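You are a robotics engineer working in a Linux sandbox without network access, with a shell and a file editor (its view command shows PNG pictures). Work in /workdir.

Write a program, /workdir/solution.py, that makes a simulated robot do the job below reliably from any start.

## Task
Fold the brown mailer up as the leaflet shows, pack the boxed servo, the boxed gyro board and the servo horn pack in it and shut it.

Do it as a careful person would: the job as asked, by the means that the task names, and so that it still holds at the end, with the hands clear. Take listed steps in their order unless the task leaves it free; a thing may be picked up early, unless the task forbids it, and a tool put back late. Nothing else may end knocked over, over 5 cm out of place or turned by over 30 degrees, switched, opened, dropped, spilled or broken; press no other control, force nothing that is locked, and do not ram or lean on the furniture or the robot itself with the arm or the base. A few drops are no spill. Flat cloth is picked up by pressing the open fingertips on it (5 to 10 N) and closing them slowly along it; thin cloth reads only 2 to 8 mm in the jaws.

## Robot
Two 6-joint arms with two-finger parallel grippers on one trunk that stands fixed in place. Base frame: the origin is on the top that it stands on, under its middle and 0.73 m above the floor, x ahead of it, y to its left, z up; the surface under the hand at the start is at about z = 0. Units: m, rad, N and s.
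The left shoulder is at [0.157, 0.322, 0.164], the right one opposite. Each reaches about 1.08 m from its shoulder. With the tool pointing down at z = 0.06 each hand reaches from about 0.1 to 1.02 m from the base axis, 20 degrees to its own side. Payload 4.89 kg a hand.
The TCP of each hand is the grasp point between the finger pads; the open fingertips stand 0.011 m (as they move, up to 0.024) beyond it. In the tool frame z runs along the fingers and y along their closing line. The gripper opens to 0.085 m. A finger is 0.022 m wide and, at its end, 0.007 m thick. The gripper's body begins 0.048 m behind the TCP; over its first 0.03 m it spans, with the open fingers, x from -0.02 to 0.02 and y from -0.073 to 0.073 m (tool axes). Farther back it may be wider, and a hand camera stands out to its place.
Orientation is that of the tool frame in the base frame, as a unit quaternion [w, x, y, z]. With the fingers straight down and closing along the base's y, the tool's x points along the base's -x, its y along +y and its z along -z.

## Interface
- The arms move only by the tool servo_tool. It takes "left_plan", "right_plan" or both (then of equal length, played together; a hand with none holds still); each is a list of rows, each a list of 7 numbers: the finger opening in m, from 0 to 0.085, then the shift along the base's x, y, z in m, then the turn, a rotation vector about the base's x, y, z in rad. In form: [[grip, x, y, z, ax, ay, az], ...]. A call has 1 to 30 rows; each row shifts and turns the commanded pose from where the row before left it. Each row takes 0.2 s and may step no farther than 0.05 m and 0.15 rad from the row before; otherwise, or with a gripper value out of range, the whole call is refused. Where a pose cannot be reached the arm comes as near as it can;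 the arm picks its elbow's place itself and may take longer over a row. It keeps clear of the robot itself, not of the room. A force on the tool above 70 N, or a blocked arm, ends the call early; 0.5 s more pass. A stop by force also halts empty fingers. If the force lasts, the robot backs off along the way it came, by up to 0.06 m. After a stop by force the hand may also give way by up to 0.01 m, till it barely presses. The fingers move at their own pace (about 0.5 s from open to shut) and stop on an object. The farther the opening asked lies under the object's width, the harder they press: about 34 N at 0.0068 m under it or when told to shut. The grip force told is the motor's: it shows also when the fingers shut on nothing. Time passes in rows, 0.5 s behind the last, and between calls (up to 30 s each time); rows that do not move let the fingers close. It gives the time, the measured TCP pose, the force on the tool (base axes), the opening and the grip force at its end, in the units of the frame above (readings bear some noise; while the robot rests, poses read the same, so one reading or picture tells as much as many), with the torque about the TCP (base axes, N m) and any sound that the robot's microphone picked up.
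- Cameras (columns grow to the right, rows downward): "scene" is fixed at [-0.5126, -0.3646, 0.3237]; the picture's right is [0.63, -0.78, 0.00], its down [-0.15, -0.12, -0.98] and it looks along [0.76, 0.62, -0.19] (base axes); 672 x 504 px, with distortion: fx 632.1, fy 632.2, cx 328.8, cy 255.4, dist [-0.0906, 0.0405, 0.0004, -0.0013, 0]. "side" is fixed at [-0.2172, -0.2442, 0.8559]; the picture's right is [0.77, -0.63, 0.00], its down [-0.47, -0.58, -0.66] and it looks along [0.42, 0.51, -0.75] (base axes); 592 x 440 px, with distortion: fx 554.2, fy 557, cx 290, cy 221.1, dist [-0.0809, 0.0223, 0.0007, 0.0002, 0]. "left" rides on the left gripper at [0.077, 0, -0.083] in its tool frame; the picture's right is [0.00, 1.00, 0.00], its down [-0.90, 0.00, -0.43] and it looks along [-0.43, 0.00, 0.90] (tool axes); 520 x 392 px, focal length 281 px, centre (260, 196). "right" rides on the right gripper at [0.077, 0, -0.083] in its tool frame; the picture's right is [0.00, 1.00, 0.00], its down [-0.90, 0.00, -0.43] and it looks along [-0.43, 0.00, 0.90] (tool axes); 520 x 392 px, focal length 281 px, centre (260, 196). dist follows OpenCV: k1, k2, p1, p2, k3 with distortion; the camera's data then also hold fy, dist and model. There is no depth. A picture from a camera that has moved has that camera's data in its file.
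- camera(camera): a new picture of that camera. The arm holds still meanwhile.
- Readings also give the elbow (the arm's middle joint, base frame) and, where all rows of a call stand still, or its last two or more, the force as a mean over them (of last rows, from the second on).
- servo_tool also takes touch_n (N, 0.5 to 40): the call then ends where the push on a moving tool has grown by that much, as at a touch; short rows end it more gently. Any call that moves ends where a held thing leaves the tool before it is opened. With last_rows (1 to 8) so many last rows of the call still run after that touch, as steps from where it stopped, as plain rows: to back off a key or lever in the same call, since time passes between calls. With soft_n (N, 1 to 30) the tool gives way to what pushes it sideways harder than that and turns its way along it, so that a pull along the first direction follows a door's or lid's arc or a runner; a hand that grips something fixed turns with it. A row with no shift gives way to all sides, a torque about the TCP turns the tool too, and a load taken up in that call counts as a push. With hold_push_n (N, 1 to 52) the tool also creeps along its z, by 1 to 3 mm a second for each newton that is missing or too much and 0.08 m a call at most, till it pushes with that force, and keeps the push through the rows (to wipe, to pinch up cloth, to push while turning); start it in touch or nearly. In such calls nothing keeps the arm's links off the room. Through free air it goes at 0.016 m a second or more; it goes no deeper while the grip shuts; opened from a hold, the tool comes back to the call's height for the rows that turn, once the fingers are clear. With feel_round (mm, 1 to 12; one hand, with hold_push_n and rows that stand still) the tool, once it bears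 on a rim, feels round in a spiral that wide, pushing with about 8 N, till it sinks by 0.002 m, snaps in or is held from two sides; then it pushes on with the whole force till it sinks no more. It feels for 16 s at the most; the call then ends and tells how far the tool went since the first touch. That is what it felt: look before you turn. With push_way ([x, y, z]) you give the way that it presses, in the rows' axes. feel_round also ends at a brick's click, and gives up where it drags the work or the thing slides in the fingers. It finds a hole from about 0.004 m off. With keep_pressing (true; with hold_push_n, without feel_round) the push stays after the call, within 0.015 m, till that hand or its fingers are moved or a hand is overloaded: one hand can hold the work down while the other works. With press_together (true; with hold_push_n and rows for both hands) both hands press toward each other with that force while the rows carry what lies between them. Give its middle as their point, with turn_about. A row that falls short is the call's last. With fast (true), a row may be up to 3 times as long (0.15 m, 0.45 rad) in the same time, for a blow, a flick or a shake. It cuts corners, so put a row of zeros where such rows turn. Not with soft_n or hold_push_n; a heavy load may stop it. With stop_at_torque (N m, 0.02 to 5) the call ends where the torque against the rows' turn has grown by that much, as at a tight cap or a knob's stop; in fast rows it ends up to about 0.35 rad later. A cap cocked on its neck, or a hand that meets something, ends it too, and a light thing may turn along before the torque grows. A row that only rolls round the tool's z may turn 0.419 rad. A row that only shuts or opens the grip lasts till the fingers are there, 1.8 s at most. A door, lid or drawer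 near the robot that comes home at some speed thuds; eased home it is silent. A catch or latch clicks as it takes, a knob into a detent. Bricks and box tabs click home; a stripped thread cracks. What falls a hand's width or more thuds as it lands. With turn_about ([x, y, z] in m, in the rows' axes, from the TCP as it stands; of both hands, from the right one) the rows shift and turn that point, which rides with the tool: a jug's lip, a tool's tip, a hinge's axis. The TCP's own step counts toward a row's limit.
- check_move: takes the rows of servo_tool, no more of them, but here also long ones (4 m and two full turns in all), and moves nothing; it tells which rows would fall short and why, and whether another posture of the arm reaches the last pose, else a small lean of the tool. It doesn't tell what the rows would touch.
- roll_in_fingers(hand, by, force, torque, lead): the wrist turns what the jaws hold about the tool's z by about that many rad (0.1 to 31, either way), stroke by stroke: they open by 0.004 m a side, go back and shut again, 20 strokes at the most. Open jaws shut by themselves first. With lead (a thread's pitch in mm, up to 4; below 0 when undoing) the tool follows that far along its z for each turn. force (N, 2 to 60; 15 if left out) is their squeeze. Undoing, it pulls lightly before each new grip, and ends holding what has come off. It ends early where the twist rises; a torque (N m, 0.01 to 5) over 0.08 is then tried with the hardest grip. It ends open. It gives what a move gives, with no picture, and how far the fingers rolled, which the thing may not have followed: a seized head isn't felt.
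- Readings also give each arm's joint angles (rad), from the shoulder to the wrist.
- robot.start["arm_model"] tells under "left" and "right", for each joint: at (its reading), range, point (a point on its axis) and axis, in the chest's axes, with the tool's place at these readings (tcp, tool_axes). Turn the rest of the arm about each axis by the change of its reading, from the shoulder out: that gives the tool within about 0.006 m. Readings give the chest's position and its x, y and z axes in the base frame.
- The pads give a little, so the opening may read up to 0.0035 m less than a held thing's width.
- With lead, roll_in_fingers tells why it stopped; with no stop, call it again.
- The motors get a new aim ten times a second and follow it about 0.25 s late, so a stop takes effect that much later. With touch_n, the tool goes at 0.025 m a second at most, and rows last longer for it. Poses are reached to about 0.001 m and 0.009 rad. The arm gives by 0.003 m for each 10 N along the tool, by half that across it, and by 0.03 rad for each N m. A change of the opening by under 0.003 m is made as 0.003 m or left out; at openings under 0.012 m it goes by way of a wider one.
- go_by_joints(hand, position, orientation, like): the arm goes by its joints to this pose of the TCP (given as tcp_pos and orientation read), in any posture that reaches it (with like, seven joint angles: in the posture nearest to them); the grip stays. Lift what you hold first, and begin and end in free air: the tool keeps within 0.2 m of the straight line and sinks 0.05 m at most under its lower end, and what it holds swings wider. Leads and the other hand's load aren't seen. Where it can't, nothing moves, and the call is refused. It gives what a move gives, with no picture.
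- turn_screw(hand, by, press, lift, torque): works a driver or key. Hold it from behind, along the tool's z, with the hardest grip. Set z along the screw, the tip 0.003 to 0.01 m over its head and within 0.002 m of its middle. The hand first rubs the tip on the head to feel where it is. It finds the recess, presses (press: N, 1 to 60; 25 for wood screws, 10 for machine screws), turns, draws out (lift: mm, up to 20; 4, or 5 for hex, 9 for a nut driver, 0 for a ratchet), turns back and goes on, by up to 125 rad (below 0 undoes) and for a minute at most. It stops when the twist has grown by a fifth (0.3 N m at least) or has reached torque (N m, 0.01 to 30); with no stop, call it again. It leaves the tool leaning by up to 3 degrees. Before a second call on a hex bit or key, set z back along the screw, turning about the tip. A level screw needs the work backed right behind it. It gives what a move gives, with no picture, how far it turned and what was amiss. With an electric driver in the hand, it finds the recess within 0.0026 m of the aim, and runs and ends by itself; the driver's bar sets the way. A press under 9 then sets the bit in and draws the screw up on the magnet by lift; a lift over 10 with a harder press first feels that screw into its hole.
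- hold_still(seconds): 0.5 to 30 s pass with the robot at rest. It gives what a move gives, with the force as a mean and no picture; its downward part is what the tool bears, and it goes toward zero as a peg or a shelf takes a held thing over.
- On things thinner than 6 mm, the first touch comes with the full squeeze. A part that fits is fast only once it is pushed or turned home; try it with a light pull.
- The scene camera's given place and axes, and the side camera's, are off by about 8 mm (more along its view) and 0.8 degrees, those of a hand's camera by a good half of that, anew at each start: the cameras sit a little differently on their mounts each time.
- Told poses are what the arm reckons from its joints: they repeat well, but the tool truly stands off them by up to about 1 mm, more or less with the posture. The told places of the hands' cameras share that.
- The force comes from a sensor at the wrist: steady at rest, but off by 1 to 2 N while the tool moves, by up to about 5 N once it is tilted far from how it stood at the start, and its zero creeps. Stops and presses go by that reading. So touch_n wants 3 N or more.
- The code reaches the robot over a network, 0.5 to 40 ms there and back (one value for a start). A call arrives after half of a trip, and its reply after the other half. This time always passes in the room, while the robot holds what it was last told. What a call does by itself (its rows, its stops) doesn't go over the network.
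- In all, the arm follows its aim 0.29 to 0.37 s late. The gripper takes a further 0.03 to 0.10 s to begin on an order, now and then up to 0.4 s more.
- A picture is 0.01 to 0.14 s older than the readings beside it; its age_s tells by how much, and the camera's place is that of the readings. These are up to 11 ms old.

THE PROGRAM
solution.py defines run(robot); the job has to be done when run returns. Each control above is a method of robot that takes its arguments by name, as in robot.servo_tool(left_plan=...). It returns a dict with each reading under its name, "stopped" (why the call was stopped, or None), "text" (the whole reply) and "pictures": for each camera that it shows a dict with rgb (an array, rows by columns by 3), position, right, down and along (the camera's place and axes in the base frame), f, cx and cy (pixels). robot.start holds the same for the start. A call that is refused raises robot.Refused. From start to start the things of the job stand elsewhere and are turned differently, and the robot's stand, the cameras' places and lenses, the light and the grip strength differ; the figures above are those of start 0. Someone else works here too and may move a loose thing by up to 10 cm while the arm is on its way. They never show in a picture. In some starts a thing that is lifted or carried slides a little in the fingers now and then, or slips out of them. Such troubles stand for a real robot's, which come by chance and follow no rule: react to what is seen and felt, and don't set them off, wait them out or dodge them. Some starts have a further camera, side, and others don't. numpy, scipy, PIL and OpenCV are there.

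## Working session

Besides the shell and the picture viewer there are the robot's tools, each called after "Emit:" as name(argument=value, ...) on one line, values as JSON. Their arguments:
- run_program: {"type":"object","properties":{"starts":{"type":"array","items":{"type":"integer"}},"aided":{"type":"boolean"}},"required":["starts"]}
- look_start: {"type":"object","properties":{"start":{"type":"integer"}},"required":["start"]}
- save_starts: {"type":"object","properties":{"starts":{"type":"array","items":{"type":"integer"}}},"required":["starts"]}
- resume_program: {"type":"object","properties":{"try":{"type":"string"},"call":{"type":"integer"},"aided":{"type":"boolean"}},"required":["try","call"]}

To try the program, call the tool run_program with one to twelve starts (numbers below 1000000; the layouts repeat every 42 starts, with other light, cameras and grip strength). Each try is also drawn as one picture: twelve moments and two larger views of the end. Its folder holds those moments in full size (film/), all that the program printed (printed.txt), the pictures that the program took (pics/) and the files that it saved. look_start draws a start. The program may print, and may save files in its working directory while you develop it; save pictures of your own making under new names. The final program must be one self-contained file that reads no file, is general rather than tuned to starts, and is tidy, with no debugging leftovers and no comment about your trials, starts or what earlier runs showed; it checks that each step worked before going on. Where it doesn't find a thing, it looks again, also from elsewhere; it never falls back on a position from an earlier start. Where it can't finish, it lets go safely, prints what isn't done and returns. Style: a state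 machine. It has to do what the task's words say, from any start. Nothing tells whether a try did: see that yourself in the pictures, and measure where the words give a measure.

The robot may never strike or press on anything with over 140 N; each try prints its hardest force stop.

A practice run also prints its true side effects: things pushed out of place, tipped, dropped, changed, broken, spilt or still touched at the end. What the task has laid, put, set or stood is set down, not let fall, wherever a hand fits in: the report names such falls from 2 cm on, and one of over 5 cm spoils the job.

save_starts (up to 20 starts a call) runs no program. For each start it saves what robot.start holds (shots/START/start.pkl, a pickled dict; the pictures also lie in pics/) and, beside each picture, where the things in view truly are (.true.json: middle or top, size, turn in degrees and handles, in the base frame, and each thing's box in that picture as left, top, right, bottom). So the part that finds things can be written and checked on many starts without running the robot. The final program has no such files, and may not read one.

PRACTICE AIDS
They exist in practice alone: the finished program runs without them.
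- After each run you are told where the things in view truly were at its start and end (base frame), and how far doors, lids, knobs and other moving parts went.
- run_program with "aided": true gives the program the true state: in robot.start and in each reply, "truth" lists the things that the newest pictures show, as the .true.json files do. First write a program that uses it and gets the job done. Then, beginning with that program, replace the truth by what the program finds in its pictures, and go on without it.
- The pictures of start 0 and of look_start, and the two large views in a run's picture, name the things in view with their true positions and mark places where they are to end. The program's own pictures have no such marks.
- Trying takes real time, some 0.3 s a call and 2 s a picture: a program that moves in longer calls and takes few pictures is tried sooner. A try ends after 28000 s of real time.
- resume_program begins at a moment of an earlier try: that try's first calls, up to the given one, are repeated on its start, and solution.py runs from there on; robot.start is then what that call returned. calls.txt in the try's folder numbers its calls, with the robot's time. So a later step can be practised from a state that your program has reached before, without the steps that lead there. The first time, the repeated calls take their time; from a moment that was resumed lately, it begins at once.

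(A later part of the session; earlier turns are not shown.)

```bash
cd /workdir; cat parts/p3_strokes.py
```

```text
# ---------------------------------------------------------------- strokes, in the mailer's own frame

WALKING_GAP = 0.05
FINGER_WIDTH, FINGER_THICK = 0.022, 0.007
PINCH_OPEN = 0.03
FRONT_TOP, FIRST_LIFT, BACK_LIFT, BACK_TOP = 146, 95, 132, 140
GRIP_HEIGHT = 5.0
PACKING_LEAN = 8


class Stroke:
    """A way for one hand: named parts, each a list of (pose, opening, folds reached there)."""

    def __init__(self, folds, touches, **notes):
        self.folds, self.touches, self.notes = folds, touches, notes
        self.parts = {}

    def add(self, part, pose, opening=0.0, folds=None):
        self.parts.setdefault(part, []).append((pose, opening, {**self.folds, **(folds or {})}))

    def come(self, pose, opening, *offsets):
        """The approach: from the first offset (mm) through the others to the pose."""
        for offset in (*offsets, (0, 0, 0)):
            self.add("come", (pose[0] + np.multiply(offset, MM), pose[1]), opening)

    def leave(self, key, *offsets):
        pose, opening, folds = key
        for offset in offsets:
            self.add("leave", (pose[0] + np.multiply(offset, MM), pose[1]), opening, folds)

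    @cached_property
    def spot(self):
        """Tells a hold from other holds."""
        place, axes = self.parts["come"][-1][0]
        return tuple(np.round([*place, *axes.flat], 4))

    @cached_property
    def samples(self):
        """Keys that lie about 3 cm apart, with the ends of all parts."""
        kept = []
        for keys in self.parts.values():
            for key in keys:
                far = not kept or np.linalg.norm(key[0][0] - kept[-1][0][0]) + 0.25 * np.linalg.norm(
                    turn_between(key[0][1], kept[-1][0][1])) > 0.03
                if far or key is keys[-1]:
                    kept.append(key)
        return kept


def tool(camera_side, lean=0.0, toward=0.0, sx=1, sy=1):
    """Tool axes from degrees, mirrored in X or Y where sx or sy is negative."""
    return np.diag([sx, sy, 1]) @ tool_axes(camera_side * DEG, lean * DEG, toward * DEG) @ np.diag([1, sx * sy, 1])


def between(first, last, share):
    return np.add(first, share * np.subtract(last, first))


def steps(first, last, step):
    return np.linspace(first, last, int(abs(last - first) / step) + 2)


def touch_pose(folds, panel, flat, axes, opening=0.0, off=0.0):
    """The pose in which the fingertips' nearest corner or edge lies on a panel's outer face."""
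    frame, shift = panel_frames(folds)[panel]
    into = frame[:, 2]
    sizes = np.array([FINGER_WIDTH / 2, FINGER_THICK + opening / 2])
    corner = axes[:, :2] @ (sizes * np.clip(into @ axes[:, :2] / 0.15, -1, 1))
    return tip_pose((frame @ [*flat, -off] + shift) * MM - corner, axes, opening)


def edge_pose(contact, inward, upright, finger, engaged, pitch, roll=0.0, yaw=0.0):
    """The pose in which one finger's side bears on a card's edge, some mm above its tip."""
    along = np.cross(UP, inward)
    tilt = turn(UP * yaw * DEG) @ turn(inward * roll * DEG) @ turn(-along * pitch * DEG)
    offset = finger * (WALKING_GAP + FINGER_THICK) / 2 * along + FINGER_WIDTH / 2 * inward + engaged * MM * UP
    return tip_pose(contact - tilt @ offset, tilt @ upright, WALKING_GAP)


# The two fingers take turns to bear on the edge and lift it, while the free one reaches lower:
# (finger, mm of it below the edge, height of the edge, pitch, roll, yaw), and the rows to get there.
WALK = [((1, 3, 3, 0, 0, -3), 0), ((1, 3, 11.5, 0, 8, -3), 4), ((1, 3, 11.5, 0, 8, 0), 2), ((-1, 11, 11.5, 0, 8, 0), 0),
        ((-1, 11, 11.5, 0, 8, 3), 2), ((-1, 11, 20, 0, -8, 3), 6), ((-1, 11, 20, 0, -8, 0), 2), ((1, 19, 20, 0, -8, 0), 0),
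        ((1, 19, 20, 0, -8, -3), 2), ((1, 19, 21, 0, 0, -3), 3), ((1, 19, 21, 0, 0, 0), 2), ((1, 19, 30, 25, 0, 0), 6)]


def raising(folds, panel, touches, reach, top, camera, pitch):
    """Lifts a flat panel by the edge that lies reach mm from its crease and folds it to an angle."""
    _, crease, way, _ = PANELS[panel]
    outward = np.array([*way, 0.0])
    along = np.cross(UP, -outward)
    hinge = np.array([*crease, 0.0])
    bearing = np.arctan2(way[1], way[0])
    upright = tool_axes(bearing + camera * DEG)
    stroke = Stroke(folds, touches, inward=-outward)

    def on_edge(finger, engaged, high, *tilts):
        spot = hinge + np.sqrt(reach ** 2 - (high - CARD) ** 2) * outward + high * UP
        return edge_pose(spot * MM + finger * (WALKING_GAP + FINGER_THICK) / 2 * along, -outward, upright,
                         finger, engaged, *tilts)

    def pose_at(angle):
        lean = np.interp(angle, [35, 65], [25, pitch])
        if angle + lean < 90:
            return on_edge(0, 19, CARD + (reach - 1.5) * np.sin(angle * DEG), lean)
        return touch_pose({**folds, panel: angle}, panel, (hinge + (reach - 17) * outward)[:2],
                          turn(-along * lean * DEG) @ upright, WALKING_GAP)

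    start = np.arcsin(27 / reach) / DEG
    if folds[panel] > start + 3:
        start = folds[panel] - 3
        first = pose_at(start)
        stroke.come((first[0] + 12 * outward * MM, first[1]), WALKING_GAP, 10 * outward + 70 * UP)
    else:
        first = on_edge(*WALK[0][0])
        stroke.come((first[0] + (9 * outward + 8 * UP) * MM, first[1]), WALKING_GAP, 70 * UP)
        stroke.add("felt", first, WALKING_GAP)
        for (before, _), (after, rows) in zip(WALK, WALK[1:]):
            for row in range(rows):
                stroke.add("walk", on_edge(*between(before, after, (row + 1) / rows)), WALKING_GAP)
    for angle in steps(start, top, 5)[1:]:
        stroke.add("fold", pose_at(angle), WALKING_GAP, {panel: angle})
    for key in stroke.parts["fold"][-2::-1]:
        if key[2][panel] > sprung_back(top) - 8:
            stroke.add("back", *key)
    last = stroke.parts["back"][-1]
    stroke.leave((last[0], last[1], {panel: sprung_back(top)}), 15 * outward, 20 * outward + 60 * UP)
    return stroke


def sprung_back(angle):
    """The angle at which a crease rests after it was held at this one."""
    return 0.64 * angle - 7


def front_strokes(folds):
    touches = ("front", "left front ear", "right front ear")
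    return [raising(folds, "front", touches, -FRONT_EDGE - WALL_Y, FRONT_TOP, camera, pitch)
            for camera, pitch in ((0, 0), (0, 25), (180, 0), (180, 25))]


def back_strokes(folds, top):
    return [raising(folds, "back", ("lid", "flap"), FLAP_EDGE - WALL_Y, top, camera, pitch)
            for pitch in (25, 5) for camera in (0, 180)]


def lift_strokes(folds, side):
    return [raising(folds, side + " outer", side_panels(side), SIDE_EDGE - SIDE_X, 80, camera, pitch)
            for camera, pitch in ((0, 10), (180, 10))]


def sweeping(folds, panel, flat, top, axes_at, come, leave, sink=0.0):
    """Pushes an upright panel round its crease with the shut fingertips, and then some mm straight down."""
    stroke = Stroke(folds, (panel,))
    start, rest = folds[panel], sprung_back(top + sink)
    stroke.come(touch_pose(folds, panel, flat, axes_at(start / top), off=9), 0.0, *come)
    for angle in steps(start, top, 8):
        pose = touch_pose({**folds, panel: angle}, panel, flat, axes_at(angle / top))
        stroke.add("fold", pose, 0.0, {panel: angle})
    if sink:
        stroke.add("fold", (pose[0] - sink * MM * UP, pose[1]), 0.0, {panel: top + 0.7 * sink})
    for key in stroke.parts["fold"][-2::-1]:
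        if key[2][panel] > rest - 10:
            stroke.add("back", *key)
    last = stroke.parts["back"][-1]
    stroke.leave((last[0], 0.0, {panel: rest}), *leave)
    return stroke


def back_press_strokes(folds, sink):
    """Folds the raised back wall far forward, close to its crease, so that the lid's own crease takes no load."""
    start = folds["back"]

    def axes_at(angle, camera, last, toward):
        lean = np.interp(angle, [start, 125], [115 - start + 12 * (camera != 90), last])
        return tool(camera, lean, toward)

    return [sweeping(folds, "back", (0, WALL_Y + 50), BACK_TOP, lambda share: axes_at(share * BACK_TOP, *style),
                     [(0, 50, 45)], [(0, 15, 5), (0, 55, 45)], sink)
            for style in ((90, 20, 90), (90, 0, 90), (0, 20, 90), (180, 20, 90), (0, 0, 90), (180, 0, 90))]


def back_ear_strokes(folds, side):
    s = SIDES[side]
    wall = turn([(folds["back"] - 90) * DEG, 0, 0])
    styles = [((315, 45, 5), (250, 30, -60)), ((270, 55, -10), (270, 30, -60)), ((270, 45, 5), (240, 25, -40)),
              ((270, 45, -20), (240, 25, -40)), ((45, 45, -20), (20, 45, -35)), ((90, 55, 5), (50, 45, -35))]
    return [sweeping(folds, side + " back ear", (s * 128, WALL_Y + 13), 162,
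                     lambda share: wall @ tool(*between(first, last, share), s),
                     [(s * 60, 0, 25), (s * 30, 0, 0)], [(s * 20, -5, 5), (s * 50, -10, 50)])
            for first, last in styles]


def front_ear_strokes(folds, side):
    s = SIDES[side]
    styles = [((270, 15, -30), (270, 15, 20)), ((270, 15, -30), (270, 30, -10)), ((225, 15, -30), (225, 15, 20)),
              ((315, 30, -20), (300, 15, 10)), ((90, 30, -70), (90, 30, -10))]
    return [sweeping(folds, side + " front ear", (s * 126, -WALL_Y - 18), 160,
                     lambda share: tool(*between(first, last, share), s),
                     [(s * 10, -5, 70), (0, -5, 0)], [(s * 10, 0, 5), (s * 20, 0, 70)])
            for first, last in styles]


def upright_strokes(folds, side):
    """Pushes the back wall forward, by the root of a wing, till its ears stand on the base."""
    s = SIDES[side]
    wing = side + " wing"
    strokes = []
    start = min(folds["back"], 80) - 3
    for camera, lean in ((270, 28), (315, 28), (0, 28), (90, 28), (180, 38), (45, 28)):
        axes = tool(camera, lean, 35, s)
        stroke = Stroke(folds, (wing,))

        def pose_at(back, lid=0.0, off=0.0):
            return touch_pose({**folds, "back": back, "lid": lid}, wing, (s * 104, LID_Y + 68), axes, off=off)

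        stroke.come(pose_at(start, off=10), 0.0, (s * 45, 25, 50))
        for back, lid in [(back, 0) for back in steps(start, 91, 5)] + [(91, 6)]:
            stroke.add("fold", pose_at(back, lid), 0.0, {"back": max(back, folds["back"]), "lid": lid})
        for back in (91, 88, 85, 82, 78):
            stroke.add("back", pose_at(back), 0.0, {"back": max(back, 87)})
        stroke.leave(stroke.parts["back"][-1], (s * 45, 25, 50))
        strokes.append(stroke)
    return strokes


def roll_strokes(folds, side):
    """One finger rolls the inner wall over the ears while the other backs the outer wall."""
    s = SIDES[side]
    names = side_panels(side)
    strokes = []
    for camera, lean in ((270, 8), (270, 22)):
        axes = tool(camera, lean, 270)
        stroke = Stroke(folds, (*names, side + " front ear", side + " back ear"))

        def spot_at(angles, radius):
            return on_panel({**folds, **dict(zip(names, angles))}, names[2], (s * (INNER_X + radius), -4, 0))

        def key_at(angles, radius, opening=WALKING_GAP, finger_edge=FINGER_THICK, deeper=0.0):
            spot = spot_at(angles, radius) - deeper * UP
            if sum(angles) < 90:
                spot[0] = spot_at(angles, SIDE_EDGE - INNER_X)[0]
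            pose = tip_pose(spot * MM + [s * (opening / 2 + finger_edge), 0, 0], axes, opening)
            return pose, opening, {**folds, **dict(zip(names, angles))}

        start = [folds[name] for name in names]
        first = key_at(start, 42)[0]
        stroke.come((first[0] + [s * 0.015, 0, -0.004], axes), WALKING_GAP, (s * 10, 0, 70))
        for share in steps(0, 1, 0.2)[1:]:
            stroke.add("fold", *key_at(between(start, (88, 8, 8), share), 42))
        for top, inner, radius in ((20, 10, 40), (32, 12, 36), (45, 12, 32), (58, 12, 30), (70, 12, 30), (80, 14, 32)):
            stroke.add("fold", *key_at((90, top, inner), radius))
        for inner, radius in ((14, 36), (28, 39), (40, 44), (52, 48), (61, 50), (69, 50), (76, 49), (83, 48), (88, 48)):
            opening = (SIDE_X + 2 - s * spot_at((90, 90, inner), radius)[0]) * MM
            stroke.add("shut", *key_at((90, 90, inner), radius, opening, 0.0))
        last = stroke.parts["shut"][-1]
        stroke.leave((last[0], PINCH_OPEN, last[2]), (0, 0, 0), -75 * axes[:, 2])
        for high in (88, 74):
            stroke.add("seat", tip_pose(np.array([s * 88, 0, high]) * MM, tool(camera, lean - 8, 270)), 0.0, last[2])
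        strokes.append(stroke)
    return strokes


def wing_strokes(folds, side):
    """One finger folds a wing over while the other backs the lid."""
    s = SIDES[side]
    wing = side + " wing"
    strokes = []
    for camera, lean in ((0, 50), (0, 62), (180, 68)):
        axes = tool(camera, lean, 0, s)
        corner = FINGER_WIDTH / 2 * np.array([s * np.cos(lean * DEG), 0, -np.sin(lean * DEG)])
        stroke = Stroke(folds, (wing, "lid"))
        lid_back = on_panel(folds, "lid", (0, LID_Y + 60, 0))[1]

        def key_at(angle, off=0.0):
            depth = np.interp(angle, [90, 150], [43, 37])
            spot = on_panel({**folds, wing: angle}, wing, (s * (WING_X + depth), LID_Y + 62, -off))
            opening = WALKING_GAP if angle < 90 else min(WALKING_GAP, (lid_back - spot[1]) * MM)
            behind = opening / 2 + FINGER_THICK * np.clip((95 - angle) / 10, 0, 1)
            return tip_pose(spot * MM + corner + [0, behind, 0], axes, opening), opening, {wing: angle}

        stroke.come(key_at(0, 12)[0], WALKING_GAP, (s * 45, 0, 45))
        for angle in steps(0, 152, 8):
            stroke.add("fold", *key_at(angle))
        for angle in (135, 120, 105, 90, 78):
            stroke.add("back", *key_at(angle))
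        last = stroke.parts["back"][-1]
        stroke.leave((last[0], last[1], {wing: 90}), (s * 15, 0, 5), (s * 50, 0, 50))
        strokes.append(stroke)
    return strokes


def flap_strokes(folds):
    """Takes the upright flap loosely between the fingers and bends it forward."""
    strokes = []
    for camera, x in ((0, 0), (180, 0), (0, 25), (180, -25)):
        stroke = Stroke(folds, ("lid", "flap"))

        def key_at(flap, opening=0.004):
            bent = {"lid": 90 - folds["back"] - flap / 9, "flap": flap}
            axes = turn([(flap - flap / 9) * DEG, 0, 0]) @ tool(camera)
            return tip_pose(on_panel({**folds, **bent}, "flap", (x, FLAP_Y + 12, CARD / 2)) * MM, axes, opening), opening, bent

        stroke.come(key_at(0, PINCH_OPEN)[0], PINCH_OPEN, 75 * UP)
        for flap in steps(0, 80, 6):
            stroke.add("fold", *key_at(flap))
        for flap in (65, 50, 40):
            stroke.add("back", *key_at(flap))
        last = key_at(40, PINCH_OPEN)
        stroke.leave(last, (0, 0, 0), -65 * last[0][1][:, 2])
        strokes.append(stroke)
    return strokes


# The lid's fold, the flap's fold and the forward lean of the hand that brings them there.
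TUCK = [(0, 42, -10), (3, 55, -8), (8, 66, -4), (14, 76, 0), (22, 86, 5), (31, 95, 10), (40, 104, 16), (47, 111, 21),
        (53, 114, 25), (58, 114, 27), (62, 113, 28)]


def lid_strokes(folds):
    """Bends the flap under while the lid comes down, puts it in behind the front wall and presses the lid home."""
    strokes = []
    for camera, x in ((0, 0), (180, 0), (0, 25), (180, -25)):
        stroke = Stroke(folds, ("lid", "flap"))

        def key_at(lid, flap, lean, off=0.0):
            bent = {"lid": lid + 90 - folds["back"], "flap": flap}
            radius = 45 - FINGER_THICK * np.clip((lid + flap - 90 - lean) / 9, -1, 1)
            axes = turn([lean * DEG, 0, 0]) @ tool(camera)
            return touch_pose({**folds, **bent}, "flap", (x, FLAP_Y + radius), axes, off=off), 0.0, bent

        stroke.come(key_at(*TUCK[0], off=14)[0], 0.0, (0, 10, 40))
        for angles in TUCK:
            stroke.add("fold", *key_at(*angles))
        last = stroke.parts["fold"][-1]
        for offset in ((0, -6, 1), (0, -14, 6), (0, -20, 55)):
            stroke.add("back", (last[0][0] + np.multiply(offset, MM), last[0][1]), 0.0, last[2])
        for lid, off in ((67, 15), (67, 0), (73, 0), (79, 0), (84, 0), (88, 0)):
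            bent = {"lid": lid, "flap": 180 - lid}
            stroke.add("shut", touch_pose({**folds, **bent}, "lid", (x, FLAP_Y - 18), tool(camera), off=off), 0.0, bent)
        stroke.leave(stroke.parts["shut"][-1], 70 * UP)
        strokes.append(stroke)
    return strokes


def grasp_stroke(name, camera, lean, toward):
    """Takes a part between the fingers or sets it down, in the part's own frame."""
    span = PARTS[name][0][1 if camera % 180 == 0 else 0] * MM
    stroke = Stroke({}, (), span=span, lean=lean)
    high = GRIP_HEIGHT * MM + FINGER_WIDTH / 2 * np.sin(lean * DEG)
    stroke.come(tip_pose(high * UP, tool(camera, lean, toward), span), span + 0.024, 85 * UP, 30 * UP)
    return stroke


def packing_grasps(name):
    return [grasp_stroke(name, camera, PACKING_LEAN, camera) for camera in (0, 180)]


def any_grasps(name):
    return [grasp_stroke(name, camera, lean, camera + back) for lean in (0, 22, 45) for camera in (0, 180, 90, 270)
            for back in ((0, 180) if lean else (0,))]


def packing_strokes(folds, name, x, end):
    """Sets a part down in the mailer at x, with its length along Y, and pushes it along to end."""
    grasp = packing_grasps(name)[0]
    span = grasp.notes["span"]
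    place, axes = Placed((x * MM, -0.003), 270 * DEG).place(grasp.parts["come"][-1][0])
    stroke = Stroke(folds, (), span=span)
    stroke.come((place + CARD * MM * UP, axes), span, (0, -5, 100), (0, 0, 30), (0, 0, 12))
    stroke.leave((stroke.parts["come"][-1][0], span + 0.008, folds), (0, 0, 25), (0, -5, 85))
    if end != x:
        behind = np.sign(x - end) * (span / 2 + FINGER_THICK) / MM
        for spot, high in ((x + 1.3 * behind, 45), (x + 1.3 * behind, 10), (end + behind, 10), (x + behind, 10), (x + behind, 95)):
            stroke.add("push", tip_pose(np.array([spot, -3, high]) * MM, axes))
    return [stroke]


# Places on the flat blank's rim where a fingertip can push, each with the heading into the card.
PUSH_SPOTS = [((s * x, y), 90 + s * (inward - 90)) for s in (-1, 1) for x, y, inward in (
    (30, FRONT_EDGE, 90), (75, FRONT_EDGE, 90), (140, -88, 180), (172, -53, 90), (204, -52, 90), (SIDE_EDGE + 2, -32, 180),
    (SIDE_EDGE + 2, 32, 180), (204, 52, 270), (172, 53, 270), (140, 88, 180), (135, 185, 180), (110, 212, 250),
    (77, 252, 180), (36, FLAP_EDGE, 270))]
PUSH_STYLES = [(camera, lean, toward) for lean, toward in ((0, 0), (25, 0), (25, 90), (25, 270)) for camera in (0, 90, 180, 270)]
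BLANK_MIDDLE, BLANK_RADIUS = np.array([0.0, 40.0, 0.0]), 125.0


def slid(blank, spot, bearing, length):
    """Where the flat blank gets to when a spot of it is pushed some mm, toward a bearing that turns with it."""
    arm, force = np.array([*spot, 0.0]) - BLANK_MIDDLE, heading(bearing * DEG)
    spin = np.cross(arm, force)[2] / BLANK_RADIUS ** 2
    way = length / np.linalg.norm(force + spin * np.cross(UP, arm))
    angle = spin * way
    middle = BLANK_MIDDLE + way * np.sinc(angle / 2 / np.pi) * heading(bearing * DEG + angle / 2)
    return Mailer(blank.world(middle - turn(angle * UP) @ BLANK_MIDDLE), blank.yaw + angle, blank.folds)


@lru_cache(maxsize=None)
def pushing(spot, inward, style, veer=0, length=0):
    """Slides the flat blank by its rim with the shut fingertips, which rest on the table."""
    camera, lean, toward = style
    axes, into = tool(inward + camera, lean, inward + toward), heading(inward * DEG)
    sizes = np.array([FINGER_WIDTH / 2, FINGER_THICK])
    tip = np.array([*spot, 0.0]) * MM - into * (sizes @ np.abs(into @ axes[:, :2])) + UP * (sizes @ np.abs(axes[2, :2]))
    pose = tip_pose(tip, axes)
    stroke = Stroke({}, ())
    stroke.come((pose[0] + (9 * UP - 8 * into) * MM, axes), 0.0, 65 * UP)
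    if length:
        for way in steps(0, length, 15):
            stroke.add("push", slid(Mailer((0, 0), 0), spot, inward + veer, way).place(pose))
        stroke.leave(stroke.parts["push"][-1], 3 * UP - 3 * into, 70 * UP - 3 * into)
    return stroke


def pressing(folds, spot, touches, axes, force, opening=0.0):
    """Holds the mailer down with the fingertips."""
    stroke = Stroke(folds, touches, press=force)
    pose = tip_pose(np.multiply(spot, MM), axes, opening)
    stroke.come((pose[0] + 0.012 * UP, axes), opening, -80 * axes[:, 2])
    stroke.add("hold", (pose[0] + 0.002 * UP, axes), opening)
    return stroke


def pinching(folds, x, lean, camera):
    """Holds the mailer by its front wall."""
    stroke = Stroke(folds, ("front",))
    axes = tool(camera, lean, 0)
    pose = tip_pose(np.array([x, -WALL_Y, 36]) * MM, axes, CARD * MM)
    stroke.come(pose, PINCH_OPEN, -70 * axes[:, 2])
    stroke.add("hold", pose, CARD * MM)
    return stroke


def carrying_strokes(folds):
    return [pinching(folds, x, lean, camera) for x, lean in ((0, 0), (30, 20), (-30, -20)) for camera in (0, 180)]


def base_holds(folds):
    return [pressing(folds, (s * x, 35, CARD), ("base",), tool(camera, lean, toward, s), 30)
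            for x, camera, lean, toward in ((45, 90, 35, 90), (45, 45, 35, 45), (0, 135, 20, 45)) for s in SIDES.values()]


def side_holds(folds):
    return [pressing(folds, (s * 148, -22, CARD), (side + " outer",), tool(camera, lean, toward, s), 35)
            for camera, lean, toward in ((20, 30, 20), (-20, 30, -20), (50, 30, 50), (320, 42, 50))
            for side, s in SIDES.items()]


def front_holds(folds, side):
    """Holds that leave this side free."""
    s = SIDES[side]
    return [pinching(folds, -s * x, -s * lean, camera)
            for x, lean in ((50, 15), (55, 0), (55, 28)) for camera in (90 + 90 * s, 90 - 90 * s)]


def top_holds(folds):
    """Holds on the top of a finished side wall."""
    return [pressing(folds, (s * 99, y, 65), side_panels(side), tool(0, 20, 0, s), 28, 0.045)
            for y in (-10, 10) for side, s in SIDES.items()]
```

```bash
cd /workdir; cat parts/p4_fit.py; cat exp/ds.py exp/c3.py exp/lg.py exp/mock.py mock.sh
```

```text
# ---------------------------------------------------------------- fitting strokes to the arms

LEAST_ROOM, STATION_ROOM, AMPLE_ROOM = 0.0, 0.006, 0.014
Fit = namedtuple("Fit", "room hand stroke hold rest")


def upstanding(cloud):
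    return np.vstack([cloud[cloud[:, 2] > 0.008], FAR_AWAY])


@lru_cache(maxsize=2000)
def card_tree(folds, without):
    return cKDTree(upstanding(card_dots(dict(folds), without) * MM))


def card_room(mailer, folds, shape, without=()):
    """The room between balls and the panels that stand up."""
    placed = np.column_stack([mailer.local(shape[:, :3]) * MM, shape[:, 3]])
    return clearance(card_tree(tuple((name, round(angle)) for name, angle in folds.items()), without), placed)


def shared_room(mailer, hold, holder, worker, least):
    """The smallest room of a holding arm while the other one goes through its bodies."""
    room = AMPLE_ROOM
    for neighbour, folds in worker[len(worker) // 2:] + worker[:len(worker) // 2]:
        room = min(room, *holder.gaps_to(neighbour).values(), card_room(mailer, folds, holder.arm) - 0.012,
                   card_room(mailer, folds, holder.hand, hold.touches) + 0.008)
        if room < least:
            return -1.0
    return room


def best_rest(hand, bodies):
    """(room, number) of the posture in which an arm best waits while the other one goes through these bodies."""
    rooms = []
    for waiting in RESTING[hand]:
        rooms.append(min(AMPLE_ROOM, *(value for body in bodies for value in body.gaps_to(waiting).values())))
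        if rooms[-1] == AMPLE_ROOM:
            break
    return max(rooms), int(np.argmax(rooms))


def low_balls(shape, height):
    return shape[shape[:, 2] - shape[:, 3] < height]


class Operation:
    """Strokes that do one thing in different ways, the holds that may go with them and the hands that may work."""

    def __init__(self, strokes, holds=(), hands=HANDS):
        self.strokes, self.holds, self.hands = strokes, holds, hands

    @cached_property
    def card(self):
        """All places that the card passes through, in the mailer's frame."""
        return thinned(np.vstack([card_dots(folds) for _, _, folds in self.strokes[0].samples]), 12.0)

    @cached_property
    def result(self):
        return thinned(card_dots(self.strokes[0].samples[-1][2]), 12.0)


def footprint(frame, fit, card=np.zeros((0, 3))):
    """The places low over the table that the hands and the card pass through."""
    keys = fit.stroke.samples + (fit.hold.samples if fit.hold else [])
    hands = [low_balls(place_hand(frame.place(pose), opening), 0.03)[:, :3] for pose, opening, _ in keys]
    return np.vstack(hands + [frame.world(card[card[:, 2] < 30])])


# ---------------------------------------------------------------- planning on the table

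BASE_CORNERS = lifted(PANELS["base"][3], 0.0)
FEET = [foot_of(hand)[:2] for hand in HANDS]
FLAT_CARD = thinned(card_dots({}), 12.0)
STATION_STEP = np.array([0.04, 0.04, 15 * DEG])
BETWEEN_ARMS = (0.27, -0.05)
CARRY_WEIGHT = np.array([1.0, 1.0, 0.25])


class Scene:
    """The table, what stands on it, the mailer and the parts that are not packed."""

    def __init__(self, bounds, obstacles, mailer):
        self.low, self.high = bounds
        self.obstacles, self.things = obstacles, cKDTree(obstacles)
        self.mailer = mailer
        self.parts = {}

    def cloud(self, without=None):
        parts = [part.cloud() for name, part in self.parts.items() if name != without]
        return np.vstack([self.obstacles, self.mailer.cloud(), *parts])

    def inset(self, points):
        """How far all the points lie within the table's rim."""
        flat = np.atleast_2d(points)[:, :2]
        return min((flat - self.low).min(initial=1.0), (self.high - flat).min(initial=1.0))

    def card_gaps(self, mailer, card, lasting):
        """The room of the card's points beyond the margins to keep; where they last, the shoulders must swing past."""
        card, lasting = mailer.world(card), mailer.world(lasting)
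        raised, tall = upstanding(card), np.vstack([lasting[lasting[:, 2] > 0.09], FAR_AWAY])
        return {"base on the table": self.inset(mailer.world(BASE_CORNERS)),
                "card to things": min(0.05, self.things.query(card, distance_upper_bound=0.05)[0].min()) - 0.018,
                "card to pole": (cdist(raised, POLE[:, :3]) - POLE[:, 3]).min() - 0.015,
                "card to feet": cdist(raised[:, :2], FEET).min() - 0.095,
                "card to shoulders": (cdist(tall, SWINGING[:, :3]) - SWINGING[:, 3]).min() - 0.015}

    def bodies_along(self, frame, hand, stroke, things, least):
        """The arm's smallest room along a stroke and its (body, folds) there, or no bodies if that is under least."""
        chain = []
        for pose, opening, folds in stroke.samples:
            joints = solve_joints(hand, frame.place(pose))
            if joints is None or (chain and np.abs(joints - chain[-1][0]).max() > 0.9):
                return -1.0, []
            chain.append((joints, opening, folds))
        room, bodies = AMPLE_ROOM, []
        for joints, opening, folds in chain:
            body = Body(hand, joints, opening)
            room = min(room, *body.gaps().values(), clearance(things, body.whole) - 0.012,
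                       card_room(frame, folds, body.arm) - 0.012, self.inset(low_balls(body.hand, 0.008)))
            if room < least:
                return -1.0, []
            bodies.append((body, folds))
        return room, bodies

    def fit_arms(self, frame, operation, least, enough=AMPLE_ROOM, things=None):
        """The hand, stroke and hold with the most room, or None; the first with enough room ends the search."""
        best, things = None, things or self.things
        for hand in sorted(operation.hands, key=lambda name: np.linalg.norm(frame.centre - foot_of(name))):
            holders = {}
            for stroke in operation.strokes:
                own, worker = self.bodies_along(frame, hand, stroke, things, least)
                for hold in (operation.holds or [None]) if worker else ():
                    rest = 0
                    if hold is None:
                        room, rest = best_rest(other(hand), [body for body, _ in worker[::-2]])
                    else:
                        if hold not in holders:
                            holders[hold] = self.bodies_along(frame, other(hand), hold, things, least)
                        room, bodies = holders[hold]
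                        if min(room, own) >= least:
                            room = min(room, shared_room(frame, hold, bodies[-1][0], worker, least))
                    if min(room, own) >= least:
                        best = Fit(min(room, own), hand, stroke, hold, rest)
                        least = best.room + 0.002
                        if least > enough:
                            return best
        return best

    def fit(self, mailer, operation, least=LEAST_ROOM, enough=AMPLE_ROOM):
        if min(self.card_gaps(mailer, operation.card, operation.result).values()) < least - STATION_ROOM:
            return None
        return self.fit_arms(mailer, operation, least, enough)

    def fit_grasp(self, part, strokes, hands=HANDS):
        things = cKDTree(upstanding(self.cloud(without=part.name)), balanced_tree=False, compact_nodes=False)
        return self.fit_arms(part, Operation(strokes, hands=hands), LEAST_ROOM, things=things)

    def stations(self, operations, near, leeway):
        """Distinct places of the mailer that suit all operations: near ones and those with leeway first."""
        @lru_cache(maxsize=None)
        def suits(cell):
            return all(self.fit(mailer_at(cell), operation, STATION_ROOM, STATION_ROOM) for operation in operations)

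        def mailer_at(cell):
            x, y, yaw = cell * STATION_STEP
            return Mailer((x, y), yaw, self.mailer.folds)

        cells = itertools.product(range(4, 14), range(-12, 11), range(24))
        queue = sorted((near.apart(mailer_at(cell)), False, cell) for cell in cells)
        given = []
        while queue:
            cost, proven, cell = heapq.heappop(queue)
            if any(mailer_at(cell).apart(station) < 0.07 for station in given):
                continue
            if proven:
                given.append(mailer_at(cell))
                yield given[-1]
            elif suits(cell):
                failing = sum(not suits(tuple(cell + way)) for way in np.vstack([np.eye(3, dtype=int), -np.eye(3, dtype=int)]))
                heapq.heappush(queue, (cost + leeway * failing, True, cell))

    def plan_carry(self, mailer, station):
        """A fit for the pinch by which the mailer can be slid to the station, and its places on the way; or None."""
        folds = mailer.folds
        card = thinned(card_dots(folds), 12.0)
        turning = wrap(station.yaw - mailer.yaw)
        start = np.array([*mailer.centre[:2], mailer.yaw])
        grips = []
        for stroke, hand in itertools.product(carrying_strokes(folds), HANDS):
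            ends = [self.bodies_along(place, hand, stroke, self.things, LEAST_ROOM)[1] for place in (mailer, station)]
            if all(ends):
                room, rest = best_rest(other(hand), [body for end in ends for body, _ in end])
                if room >= LEAST_ROOM:
                    grips.append(Fit(room, hand, stroke, None, rest))

        def gaps(state):
            trial = Mailer(state[:2], state[2], folds)
            joints = solve_joints(fit.hand, trial.place(fit.stroke.parts["hold"][0][0]))
            if joints is None:
                return {"reach": -1.0}
            body = Body(fit.hand, joints, CARD * MM)
            return {**self.card_gaps(trial, card, card), **body.gaps(), **body.gaps_to(RESTING[other(fit.hand)][fit.rest]),
                    "things": clearance(self.things, body.whole) - 0.012, "card": card_room(trial, folds, body.arm) - 0.012}

        for rounds in (0, 250):
            for way in (turning, turning - 2 * np.pi * np.sign(turning)):
                goal = np.array([*station.centre[:2], mailer.yaw + way])
                low, high = np.minimum(start, goal) - [0.1, 0.15, 0.5], np.maximum(start, goal) + [0.1, 0.15, 0.5]
                for fit in grips if abs(way) < 4.2 else ():
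                    path = plan_path(gaps, start, goal, CARRY_WEIGHT, low, high, rounds)
                    if path:
                        return fit, [Mailer(state[:2], state[2], folds)
                                     for a, b in zip(path, path[1:]) for state in line(a, b, CARRY_WEIGHT, 0.02)[1:]]
        return None

    def plan_pushes(self, station, suits, tries=2500):
        """Pushes that slide the flat blank to a place near the station that suits: each a (fit, its places); or None."""
        allowed = {name: min(0.0, value - 0.002) for name, value in self.card_gaps(self.mailer, FLAT_CARD, FLAT_CARD).items()}
        queue, order, seen = [], itertools.count(), set()

        @lru_cache(maxsize=None)
        def touching(blank, spot, inward):
            return [(hand, style) for style in PUSH_STYLES for hand in HANDS
                    if self.bodies_along(blank, hand, pushing(spot, inward, style), self.things, 0.002)[1]]

        def branch(blank, plan):
            for (spot, inward), veer, length in itertools.product(PUSH_SPOTS, (0, -20, 20), (30, 70, 120)):
                end = slid(blank, spot, inward + veer, length)
                cost = 0.035 * len(plan) + 0.0003 * abs(veer) + end.apart(station)
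                heapq.heappush(queue, (cost, next(order), blank, plan, end, (spot, inward, veer, length)))

        branch(self.mailer, [])
        while queue and tries:
            _, _, blank, plan, end, (spot, inward, veer, length) = heapq.heappop(queue)
            cell = tuple(np.round([*end.centre[:2] / 0.02, end.yaw / 0.12]))
            if cell in seen:
                continue
            tries -= 1
            places = [slid(blank, spot, inward + veer, way) for way in steps(0, length, 25)[1:]]
            if any(value < allowed[name] for place in places for name, value in self.card_gaps(place, FLAT_CARD, FLAT_CARD).items()):
                continue
            fits = (self.fit_arms(blank, Operation([pushing(spot, inward, style, veer, length)], hands=(hand,)), 0.002)
                    for hand, style in touching(blank, spot, inward))
            fit = next(filter(None, fits), None)
            if fit:
                seen.add(cell)
                plan = plan + [(fit, [blank, *places])]
                if end.apart(station) < 0.03 and suits(end):
                    return plan
                branch(end, plan)
        return None

    def free_place(self, part, hand, stroke, busy):
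        """A place out of the busy ones and far from the work where this grasp can set a part down, and its fit; or None."""
        taken = cKDTree(np.vstack([busy, self.cloud(without=part.name), POLE[:4, :3]])[:, :2])
        spots = [np.array([x, y]) for x in np.arange(0.16, 0.56, 0.04) for y in np.arange(-0.72, 0.7, 0.04)]
        spots = [spot for spot in spots if self.inset(spot) > 0.06 and taken.query(spot)[0] > 0.085]
        spots.sort(key=lambda spot: 0.25 * np.linalg.norm(spot - part.centre[:2]) - min(0.6, np.linalg.norm(spot - (0.25, -0.05))))
        for spot, angle in itertools.product(spots, (0, 45, -45, 90, -90, 135, -135, 180)):
            place = Part(part.name, spot, part.yaw + angle * DEG)
            fit = self.fit_grasp(place, [stroke], (hand,))
            if fit and self.fit_grasp(place, packing_grasps(part.name), (hand,)):
                return place, fit
        return None

    def plan_parking(self, part, busy):
        """A grasp of a part, a free place for it and the fit there; or None."""
        for hand in sorted(HANDS, key=lambda name: np.linalg.norm(part.centre - foot_of(name))):
            grasp = self.fit_grasp(part, any_grasps(part.name), (hand,))
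            parking = grasp and self.free_place(part, hand, grasp.stroke, busy)
            if parking:
                return grasp, *parking
        return None
"""Groups of logged pictures with the truth."""
import sys; sys.path[:0]=['/workdir','/workdir/exp']
from lg import *
def true_pose(t,f):
    pose,_=true_mailer(t)
    if pose is None: return None
    pts=[(np.zeros(3),t['brown mailer']['centre'])] if 'brown mailer' in t else []
    fr=panel_frames(f)
    for k,v in t.items():
        n=short(k)
        if n in ('front','back','left outer','right outer'): pts.append((np.array([*PANELS[n][1],0]),v['pivot']))
        elif n in ('left top','right top','left inner','right inner','lid','flap') and all(abs(f.get(a,0))<1 for a in lineage(n)): pts.append((np.array([*PANELS[n][1],0]),v['pivot']))
    def res(x): P=Placed(x[:2],x[2]); return np.concatenate([(P.world(a)-b)[:2]/0.0003 for a,b in pts]+[[wrap(x[2]-pose[1])/(0.3*DEG)]])
    x=least_squares(res,[*pose[0][:2],pose[1]],x_scale=0.01).x
    return x[:2],x[2]
def groups(run):
    G=[]; f={}
    for e in entries(run):
        if G and (e['tag']=='extra' or (e['tag'] in('survey','look','calib') and G[-1]['tag']==e['tag'] and G[-1]['state']==e['state'] and e['n']-G[-1]['E'][-1]['n']<5)): G[-1]['E'].append(e)
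        else: G.append(dict(tag=e['tag'],state=e['state'],E=[e],n=e['n']))
    greys=[e['greys'] for g in G for e in g['E'] if e['greys']][0]
    for g in G:
        t={}
        for e in g['E']: t.update(e['truth']); e['greys']=e['greys'] or greys; e['mounts']={h:np.zeros(6) for h in HANDS}
        seen=true_mailer(t)[1]; f=f|seen; p=true_pose(t,f); g['true']=p and Mailer(*p,f); g['seen']=seen; g['things']=t
    for k in range(len(G)-2,-1,-1):   # folds unseen in a look: take them from the next glance
        g=G[k]
        if g['true'] and g['tag']=='look' and G[k+1]['tag']=='glance':
            g['true'].folds.update({n:v for n,v in G[k+1]['seen'].items() if n not in g['seen']})
    return [g for g in G if g['true']]
def pics(g):
    if 'P' not in g: g['P']=[pic_of(e) for e in g['E']]
    return g['P']
def err(m,t): d=t.local(m.centre); return np.array([d[0],d[1],wrap(m.yaw-t.yaw)/DEG])
def draw(p,m,scale=2):
    im=cv2.resize(p.rgb,None,fx=scale,fy=scale,interpolation=cv2.INTER_CUBIC)
    for e,c in zip(Model(m).edges(p),((0,255,0),(255,0,255))):
        for x in e.pixels: cv2.circle(im,tuple(np.int32(((x+0.5)*scale-0.5)*16)),14,c,-1,cv2.LINE_AA,4)
    return im
RUNS=['053_start0','053_start6','053_start23','047_start0','047_start23']
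from ds import *
import solution as SOL
for run in RUNS[:3]:
    G=groups(run); M=Mounts(); t=time.time(); print(run,len(G))
    SOL.PLACE_SPREAD=(0.0004,0.0004,0.002)
    for rep in range(2):
        if rep: M=Mounts(M.errors)
        for g in G:
            if g['tag'] in('look','glance','survey'): F=fit_mailer(pics(g),g['true'],M,{n:(0.7 if n in g['seen'] else 4) for n in NAMES}); M=F.mounts; g['F']=F
        print(' mounts',np.round(M.errors*1000,1),round(time.time()-t))
    pickle.dump(M.errors,open(f'/tmp/mounts_{run}.pkl','wb'))
    print(' agreement',' '.join(f"{g['F'].agreement:.2f}" for g in G if 'F' in g))
import pickle,sys,time,glob
sys.path[:0]=['/workdir','/workdir/exp']
from solution import *
np.set_printoptions(suppress=True, legacy='1.25', precision=4)
def short(n): return n.replace('front wall','front').replace('back wall','back').replace('tuck flap','flap').replace('outer wall','outer').replace('inner wall','inner').replace('wall top','top').replace('lid wing','wing')
def abbr(n): return ''.join(w[0] for w in n.split()).upper() if ' ' in n else n
def ps(m): return f'({m.centre[0]:.3f},{m.centre[1]:.3f},{m.yaw/DEG%360:.1f})'
def true_mailer(t):
    f = {short(k): v['now'] for k, v in t.items() if 'now' in v and short(k) in PANELS}; pose = None
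    for k in ('front wall', 'back wall'):
        if k in t:
            a = np.array(t[k]['axis']); yaw = np.arctan2(a[1], a[0]) + (np.pi if k == 'front wall' else 0)
            pose = (np.array(t[k]['pivot']) + turn(yaw * UP)[:, 1] * (0.0565 if k == 'front wall' else -0.0565), yaw)
    if 'brown mailer' in t: pose = (t['brown mailer']['centre'], t['brown mailer']['yaw'] * DEG)
    return pose, f
def entries(run):
    run=glob.glob(f'/workdir/runs/{run}*')[0]
    return [e for f in sorted(glob.glob(run+'/log_*.pkl')) for e in pickle.load(open(f,'rb'))]
def pic_of(e):
    shapes=np.vstack([Body(h,e['joints'][h],e['opening'][h]).whole for h in HANDS]+[POLE])
    p=Picture(e['hand'],e['data']|{'rgb':cv2.imdecode(e['png'],1)},shapes); p.entry=e; p.mount(e['mounts'][e['hand']])
    if e['greys']: p.balance(e['greys'][e['hand']])
    return p
def sheet(ims,cols,name='tmp',scale=1):
    ims=[cv2.resize(i,None,fx=scale,fy=scale,interpolation=cv2.INTER_AREA) if scale!=1 else i for i in ims]
    ims=[np.dstack([i]*3) if i.ndim==2 else i for i in ims]
    ims+= [ims[0]*0]*(-len(ims)%cols)
    cv2.imwrite(f'/workdir/v/{name}.jpg',np.vstack([np.hstack(ims[k:k+cols]) for k in range(0,len(ims),cols)])[:,:,::-1])
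def label(im,t): im=im.copy(); cv2.putText(im,str(t),(4,16),0,0.55,(255,255,0),2); return im
if __name__=='__main__':
    run,a,b=sys.argv[1],int(sys.argv[2]),int(sys.argv[3]); E=[e for e in entries(run) if a<=e['n']<=b]
    if 'pics' in sys.argv:
        E=[e for e in E if 'all' in sys.argv or e['tag']!='extra']; sheet([label(cv2.imdecode(e['png'],1),f"{e['n']} {e['hand'][0]} {e['tag']}") for e in E],3 if len(E)<10 else 4,'tmp',1 if len(E)<10 else 0.8)
    else:
        for e in E:
            if e['tag']!='extra':
                pose,f=true_mailer(e['truth']); print(e['n'],e['state'],e['tag'],pose and ps(Mailer(*pose)),' '.join(f'{abbr(k)}={v:.0f}' for k,v in sorted(f.items()) if abs(v)>7 or k=='lid'))
import sys,time,io,contextlib,traceback; sys.path[:0]=['/tmp/mk','/workdir','/workdir/exp']
import solution as SOL
from pl import *
from common import start
class MockRobot:
    def __init__(s,i):
        st=start(i); s.start={k:v for k,v in st.items() if k!='pictures'}; a=Arms(s); s.p={h:a.pose(h) for h in HANDS}; s.w={h:0.085 for h in HANDS}; s.t=0; s.calls=0; s.pics=0; s.F={h:0 for h in HANDS}; s.q={}
    def read(s,stopped=None,text=''):
        r={'t':s.t,'stopped':stopped,'text':text}; s.calls+=1
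        for h in HANDS:
            q=solve_joints(h,s.p[h]); assert q is not None,('IK',h,s.p[h])
            x,y,z,w=Rotation.from_matrix(s.p[h][1]).as_quat()
            r.update({h+'_tcp_pos':s.p[h][0],h+'_orientation':[w,x,y,z],h+'_opening':s.w[h] or 0.003,h+'_finger_force':10,h+'_wrist_force':[0,0,s.F[h]],h+'_joint angles':np.insert(q,2,0)})
        return r
    def hold_still(s,seconds): s.t+=seconds; return s.read()
    def servo_tool(s,left_plan=None,right_plan=None,touch_n=None,hold_push_n=None,push_way=None,keep_pressing=False):
        h='left' if left_plan else 'right'; plan=left_plan or right_plan; assert 1<=len(plan)<=30; went=0; s.t+=0.5; s.F[h]=30*keep_pressing
        for row in plan:
            assert 0<=row[0]<=0.085 and np.linalg.norm(row[1:4])<=0.05 and np.linalg.norm(row[4:])<=0.15,row
            s.p[h]=(s.p[h][0]+row[1:4],turn(row[4:])@s.p[h][1]); s.w[h]=row[0]; s.t+=0.2; went+=np.linalg.norm(row[1:4])
            q=solve_joints(h,s.p[h]); assert q is not None,('IK row',h,np.round(s.q.get(h,0),2))
            if h in s.q and np.abs(q-s.q[h]).max()>0.6: print('  JUMP',h,np.round(s.q[h],2),np.round(q,2))
            s.q[h]=q
            if touch_n and went>0.008: return s.read('touch')
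        if hold_push_n and push_way[2]==0: s.p[h]=(s.p[h][0]+0.009*np.array(push_way),s.p[h][1])
        return s.read(text='heard: click, click' if row[0]==0.007 else '')
class MockJob(Job):
    def survey(s,slants):
        for hand in HANDS: s.arms.shift(hand,max(0.0,CLEAR_HEIGHT-s.arms.aim[hand][0][2])*UP,0.045)
        for hand,spot in SURVEY if s.full else ():
            if not s.view(np.array([*spot,0.0])+0.28*PATCH,SURVEY_HEIGHT,slants,(hand,)): print('  NO VIEW',hand,spot)
        s.scene=scene_of(s.i)
    def glance(s,hand): s.arms.robot.pics+=1
    def look(s,**ex):
        m=s.scene.mailer; d=np.zeros(3)
        if not any(m.folds.values()) and not ex: d=s.rng.normal(size=3)*[0.008,0.008,0.06]
        m=s.scene.mailer=Mailer(m.centre[:2]+d[:2],m.yaw+d[2],m.folds|ex)
        if s.full and not s.view(m.cloud()[::8],0.42,FROM_ABOVE): print('  NO VIEW')
    def carry(s,*ops):
        t=time.time(); Job.carry(s,*ops); print(f'  carried {ps(s.scene.mailer)} {time.time()-t:.0f}s')
    def park(s,name,busy=FAR_AWAY):
        t=time.time(); Job.park(s,name,busy); print(f'  parked {name[-5:]} {ps(s.scene.parts[name])} {time.time()-t:.0f}s')
    def prepare(s,op,*l):
        f=Job.prepare(s,op,*l); print(f'  [{f.hand[0]}{op.strokes.index(f.stroke)} {f.room*1000:.0f} {ps(s.scene.mailer)}]'); return f
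def one(a):
    i,full=a
    R=MockRobot(i); J=MockJob(R); J.i=i; J.full=full; J.rng=np.random.default_rng(i); t=time.time()
    def take(h): R.pics+=1; return True
    J.eyes.take=take; SOL.best_part=lambda pics,name,scene,near=None: near
    out=io.StringIO()
    with contextlib.redirect_stdout(out):
        try: J.run()
        except Exception: traceback.print_exc(file=out)
    txt=out.getvalue(); open(f'/tmp/mock_{i}.txt','w').write(txt)
    L=txt.split('\n'); bad=[l.strip() for l in L if l.startswith('  ') and not l.startswith(('  [','  carried','  parked','  File','   '))]
    return f"{i} cpu {time.time()-t:.0f} sim {R.t:.0f} calls {R.calls} pics {R.pics} push {txt.count('place_blank')} park {txt.count('parked')} carry {txt.count('carried')} | {L[-2][:120]} {dict(Counter(bad))}"
if __name__=='__main__':
    from multiprocessing import Pool
    full='full' in sys.argv; ids=[int(a) for a in sys.argv[1:] if a.isdigit()] or range(42)
    for o in Pool(1 if "one" in sys.argv else 2).imap(one,[(i,full) for i in ids]): print(o[:900],flush=True)
#!/bin/bash
# builds a copy without dev files and runs the mock on it in the background
cd /workdir; mkdir -p /tmp/mk; cat parts/p[1-9a-c]_*.py > /tmp/mk/solution.py
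OMP_NUM_THREADS=1 nohup nice -n 15 python3 exp/mock.py "$@" > /tmp/mock_all.txt 2>&1 &
```

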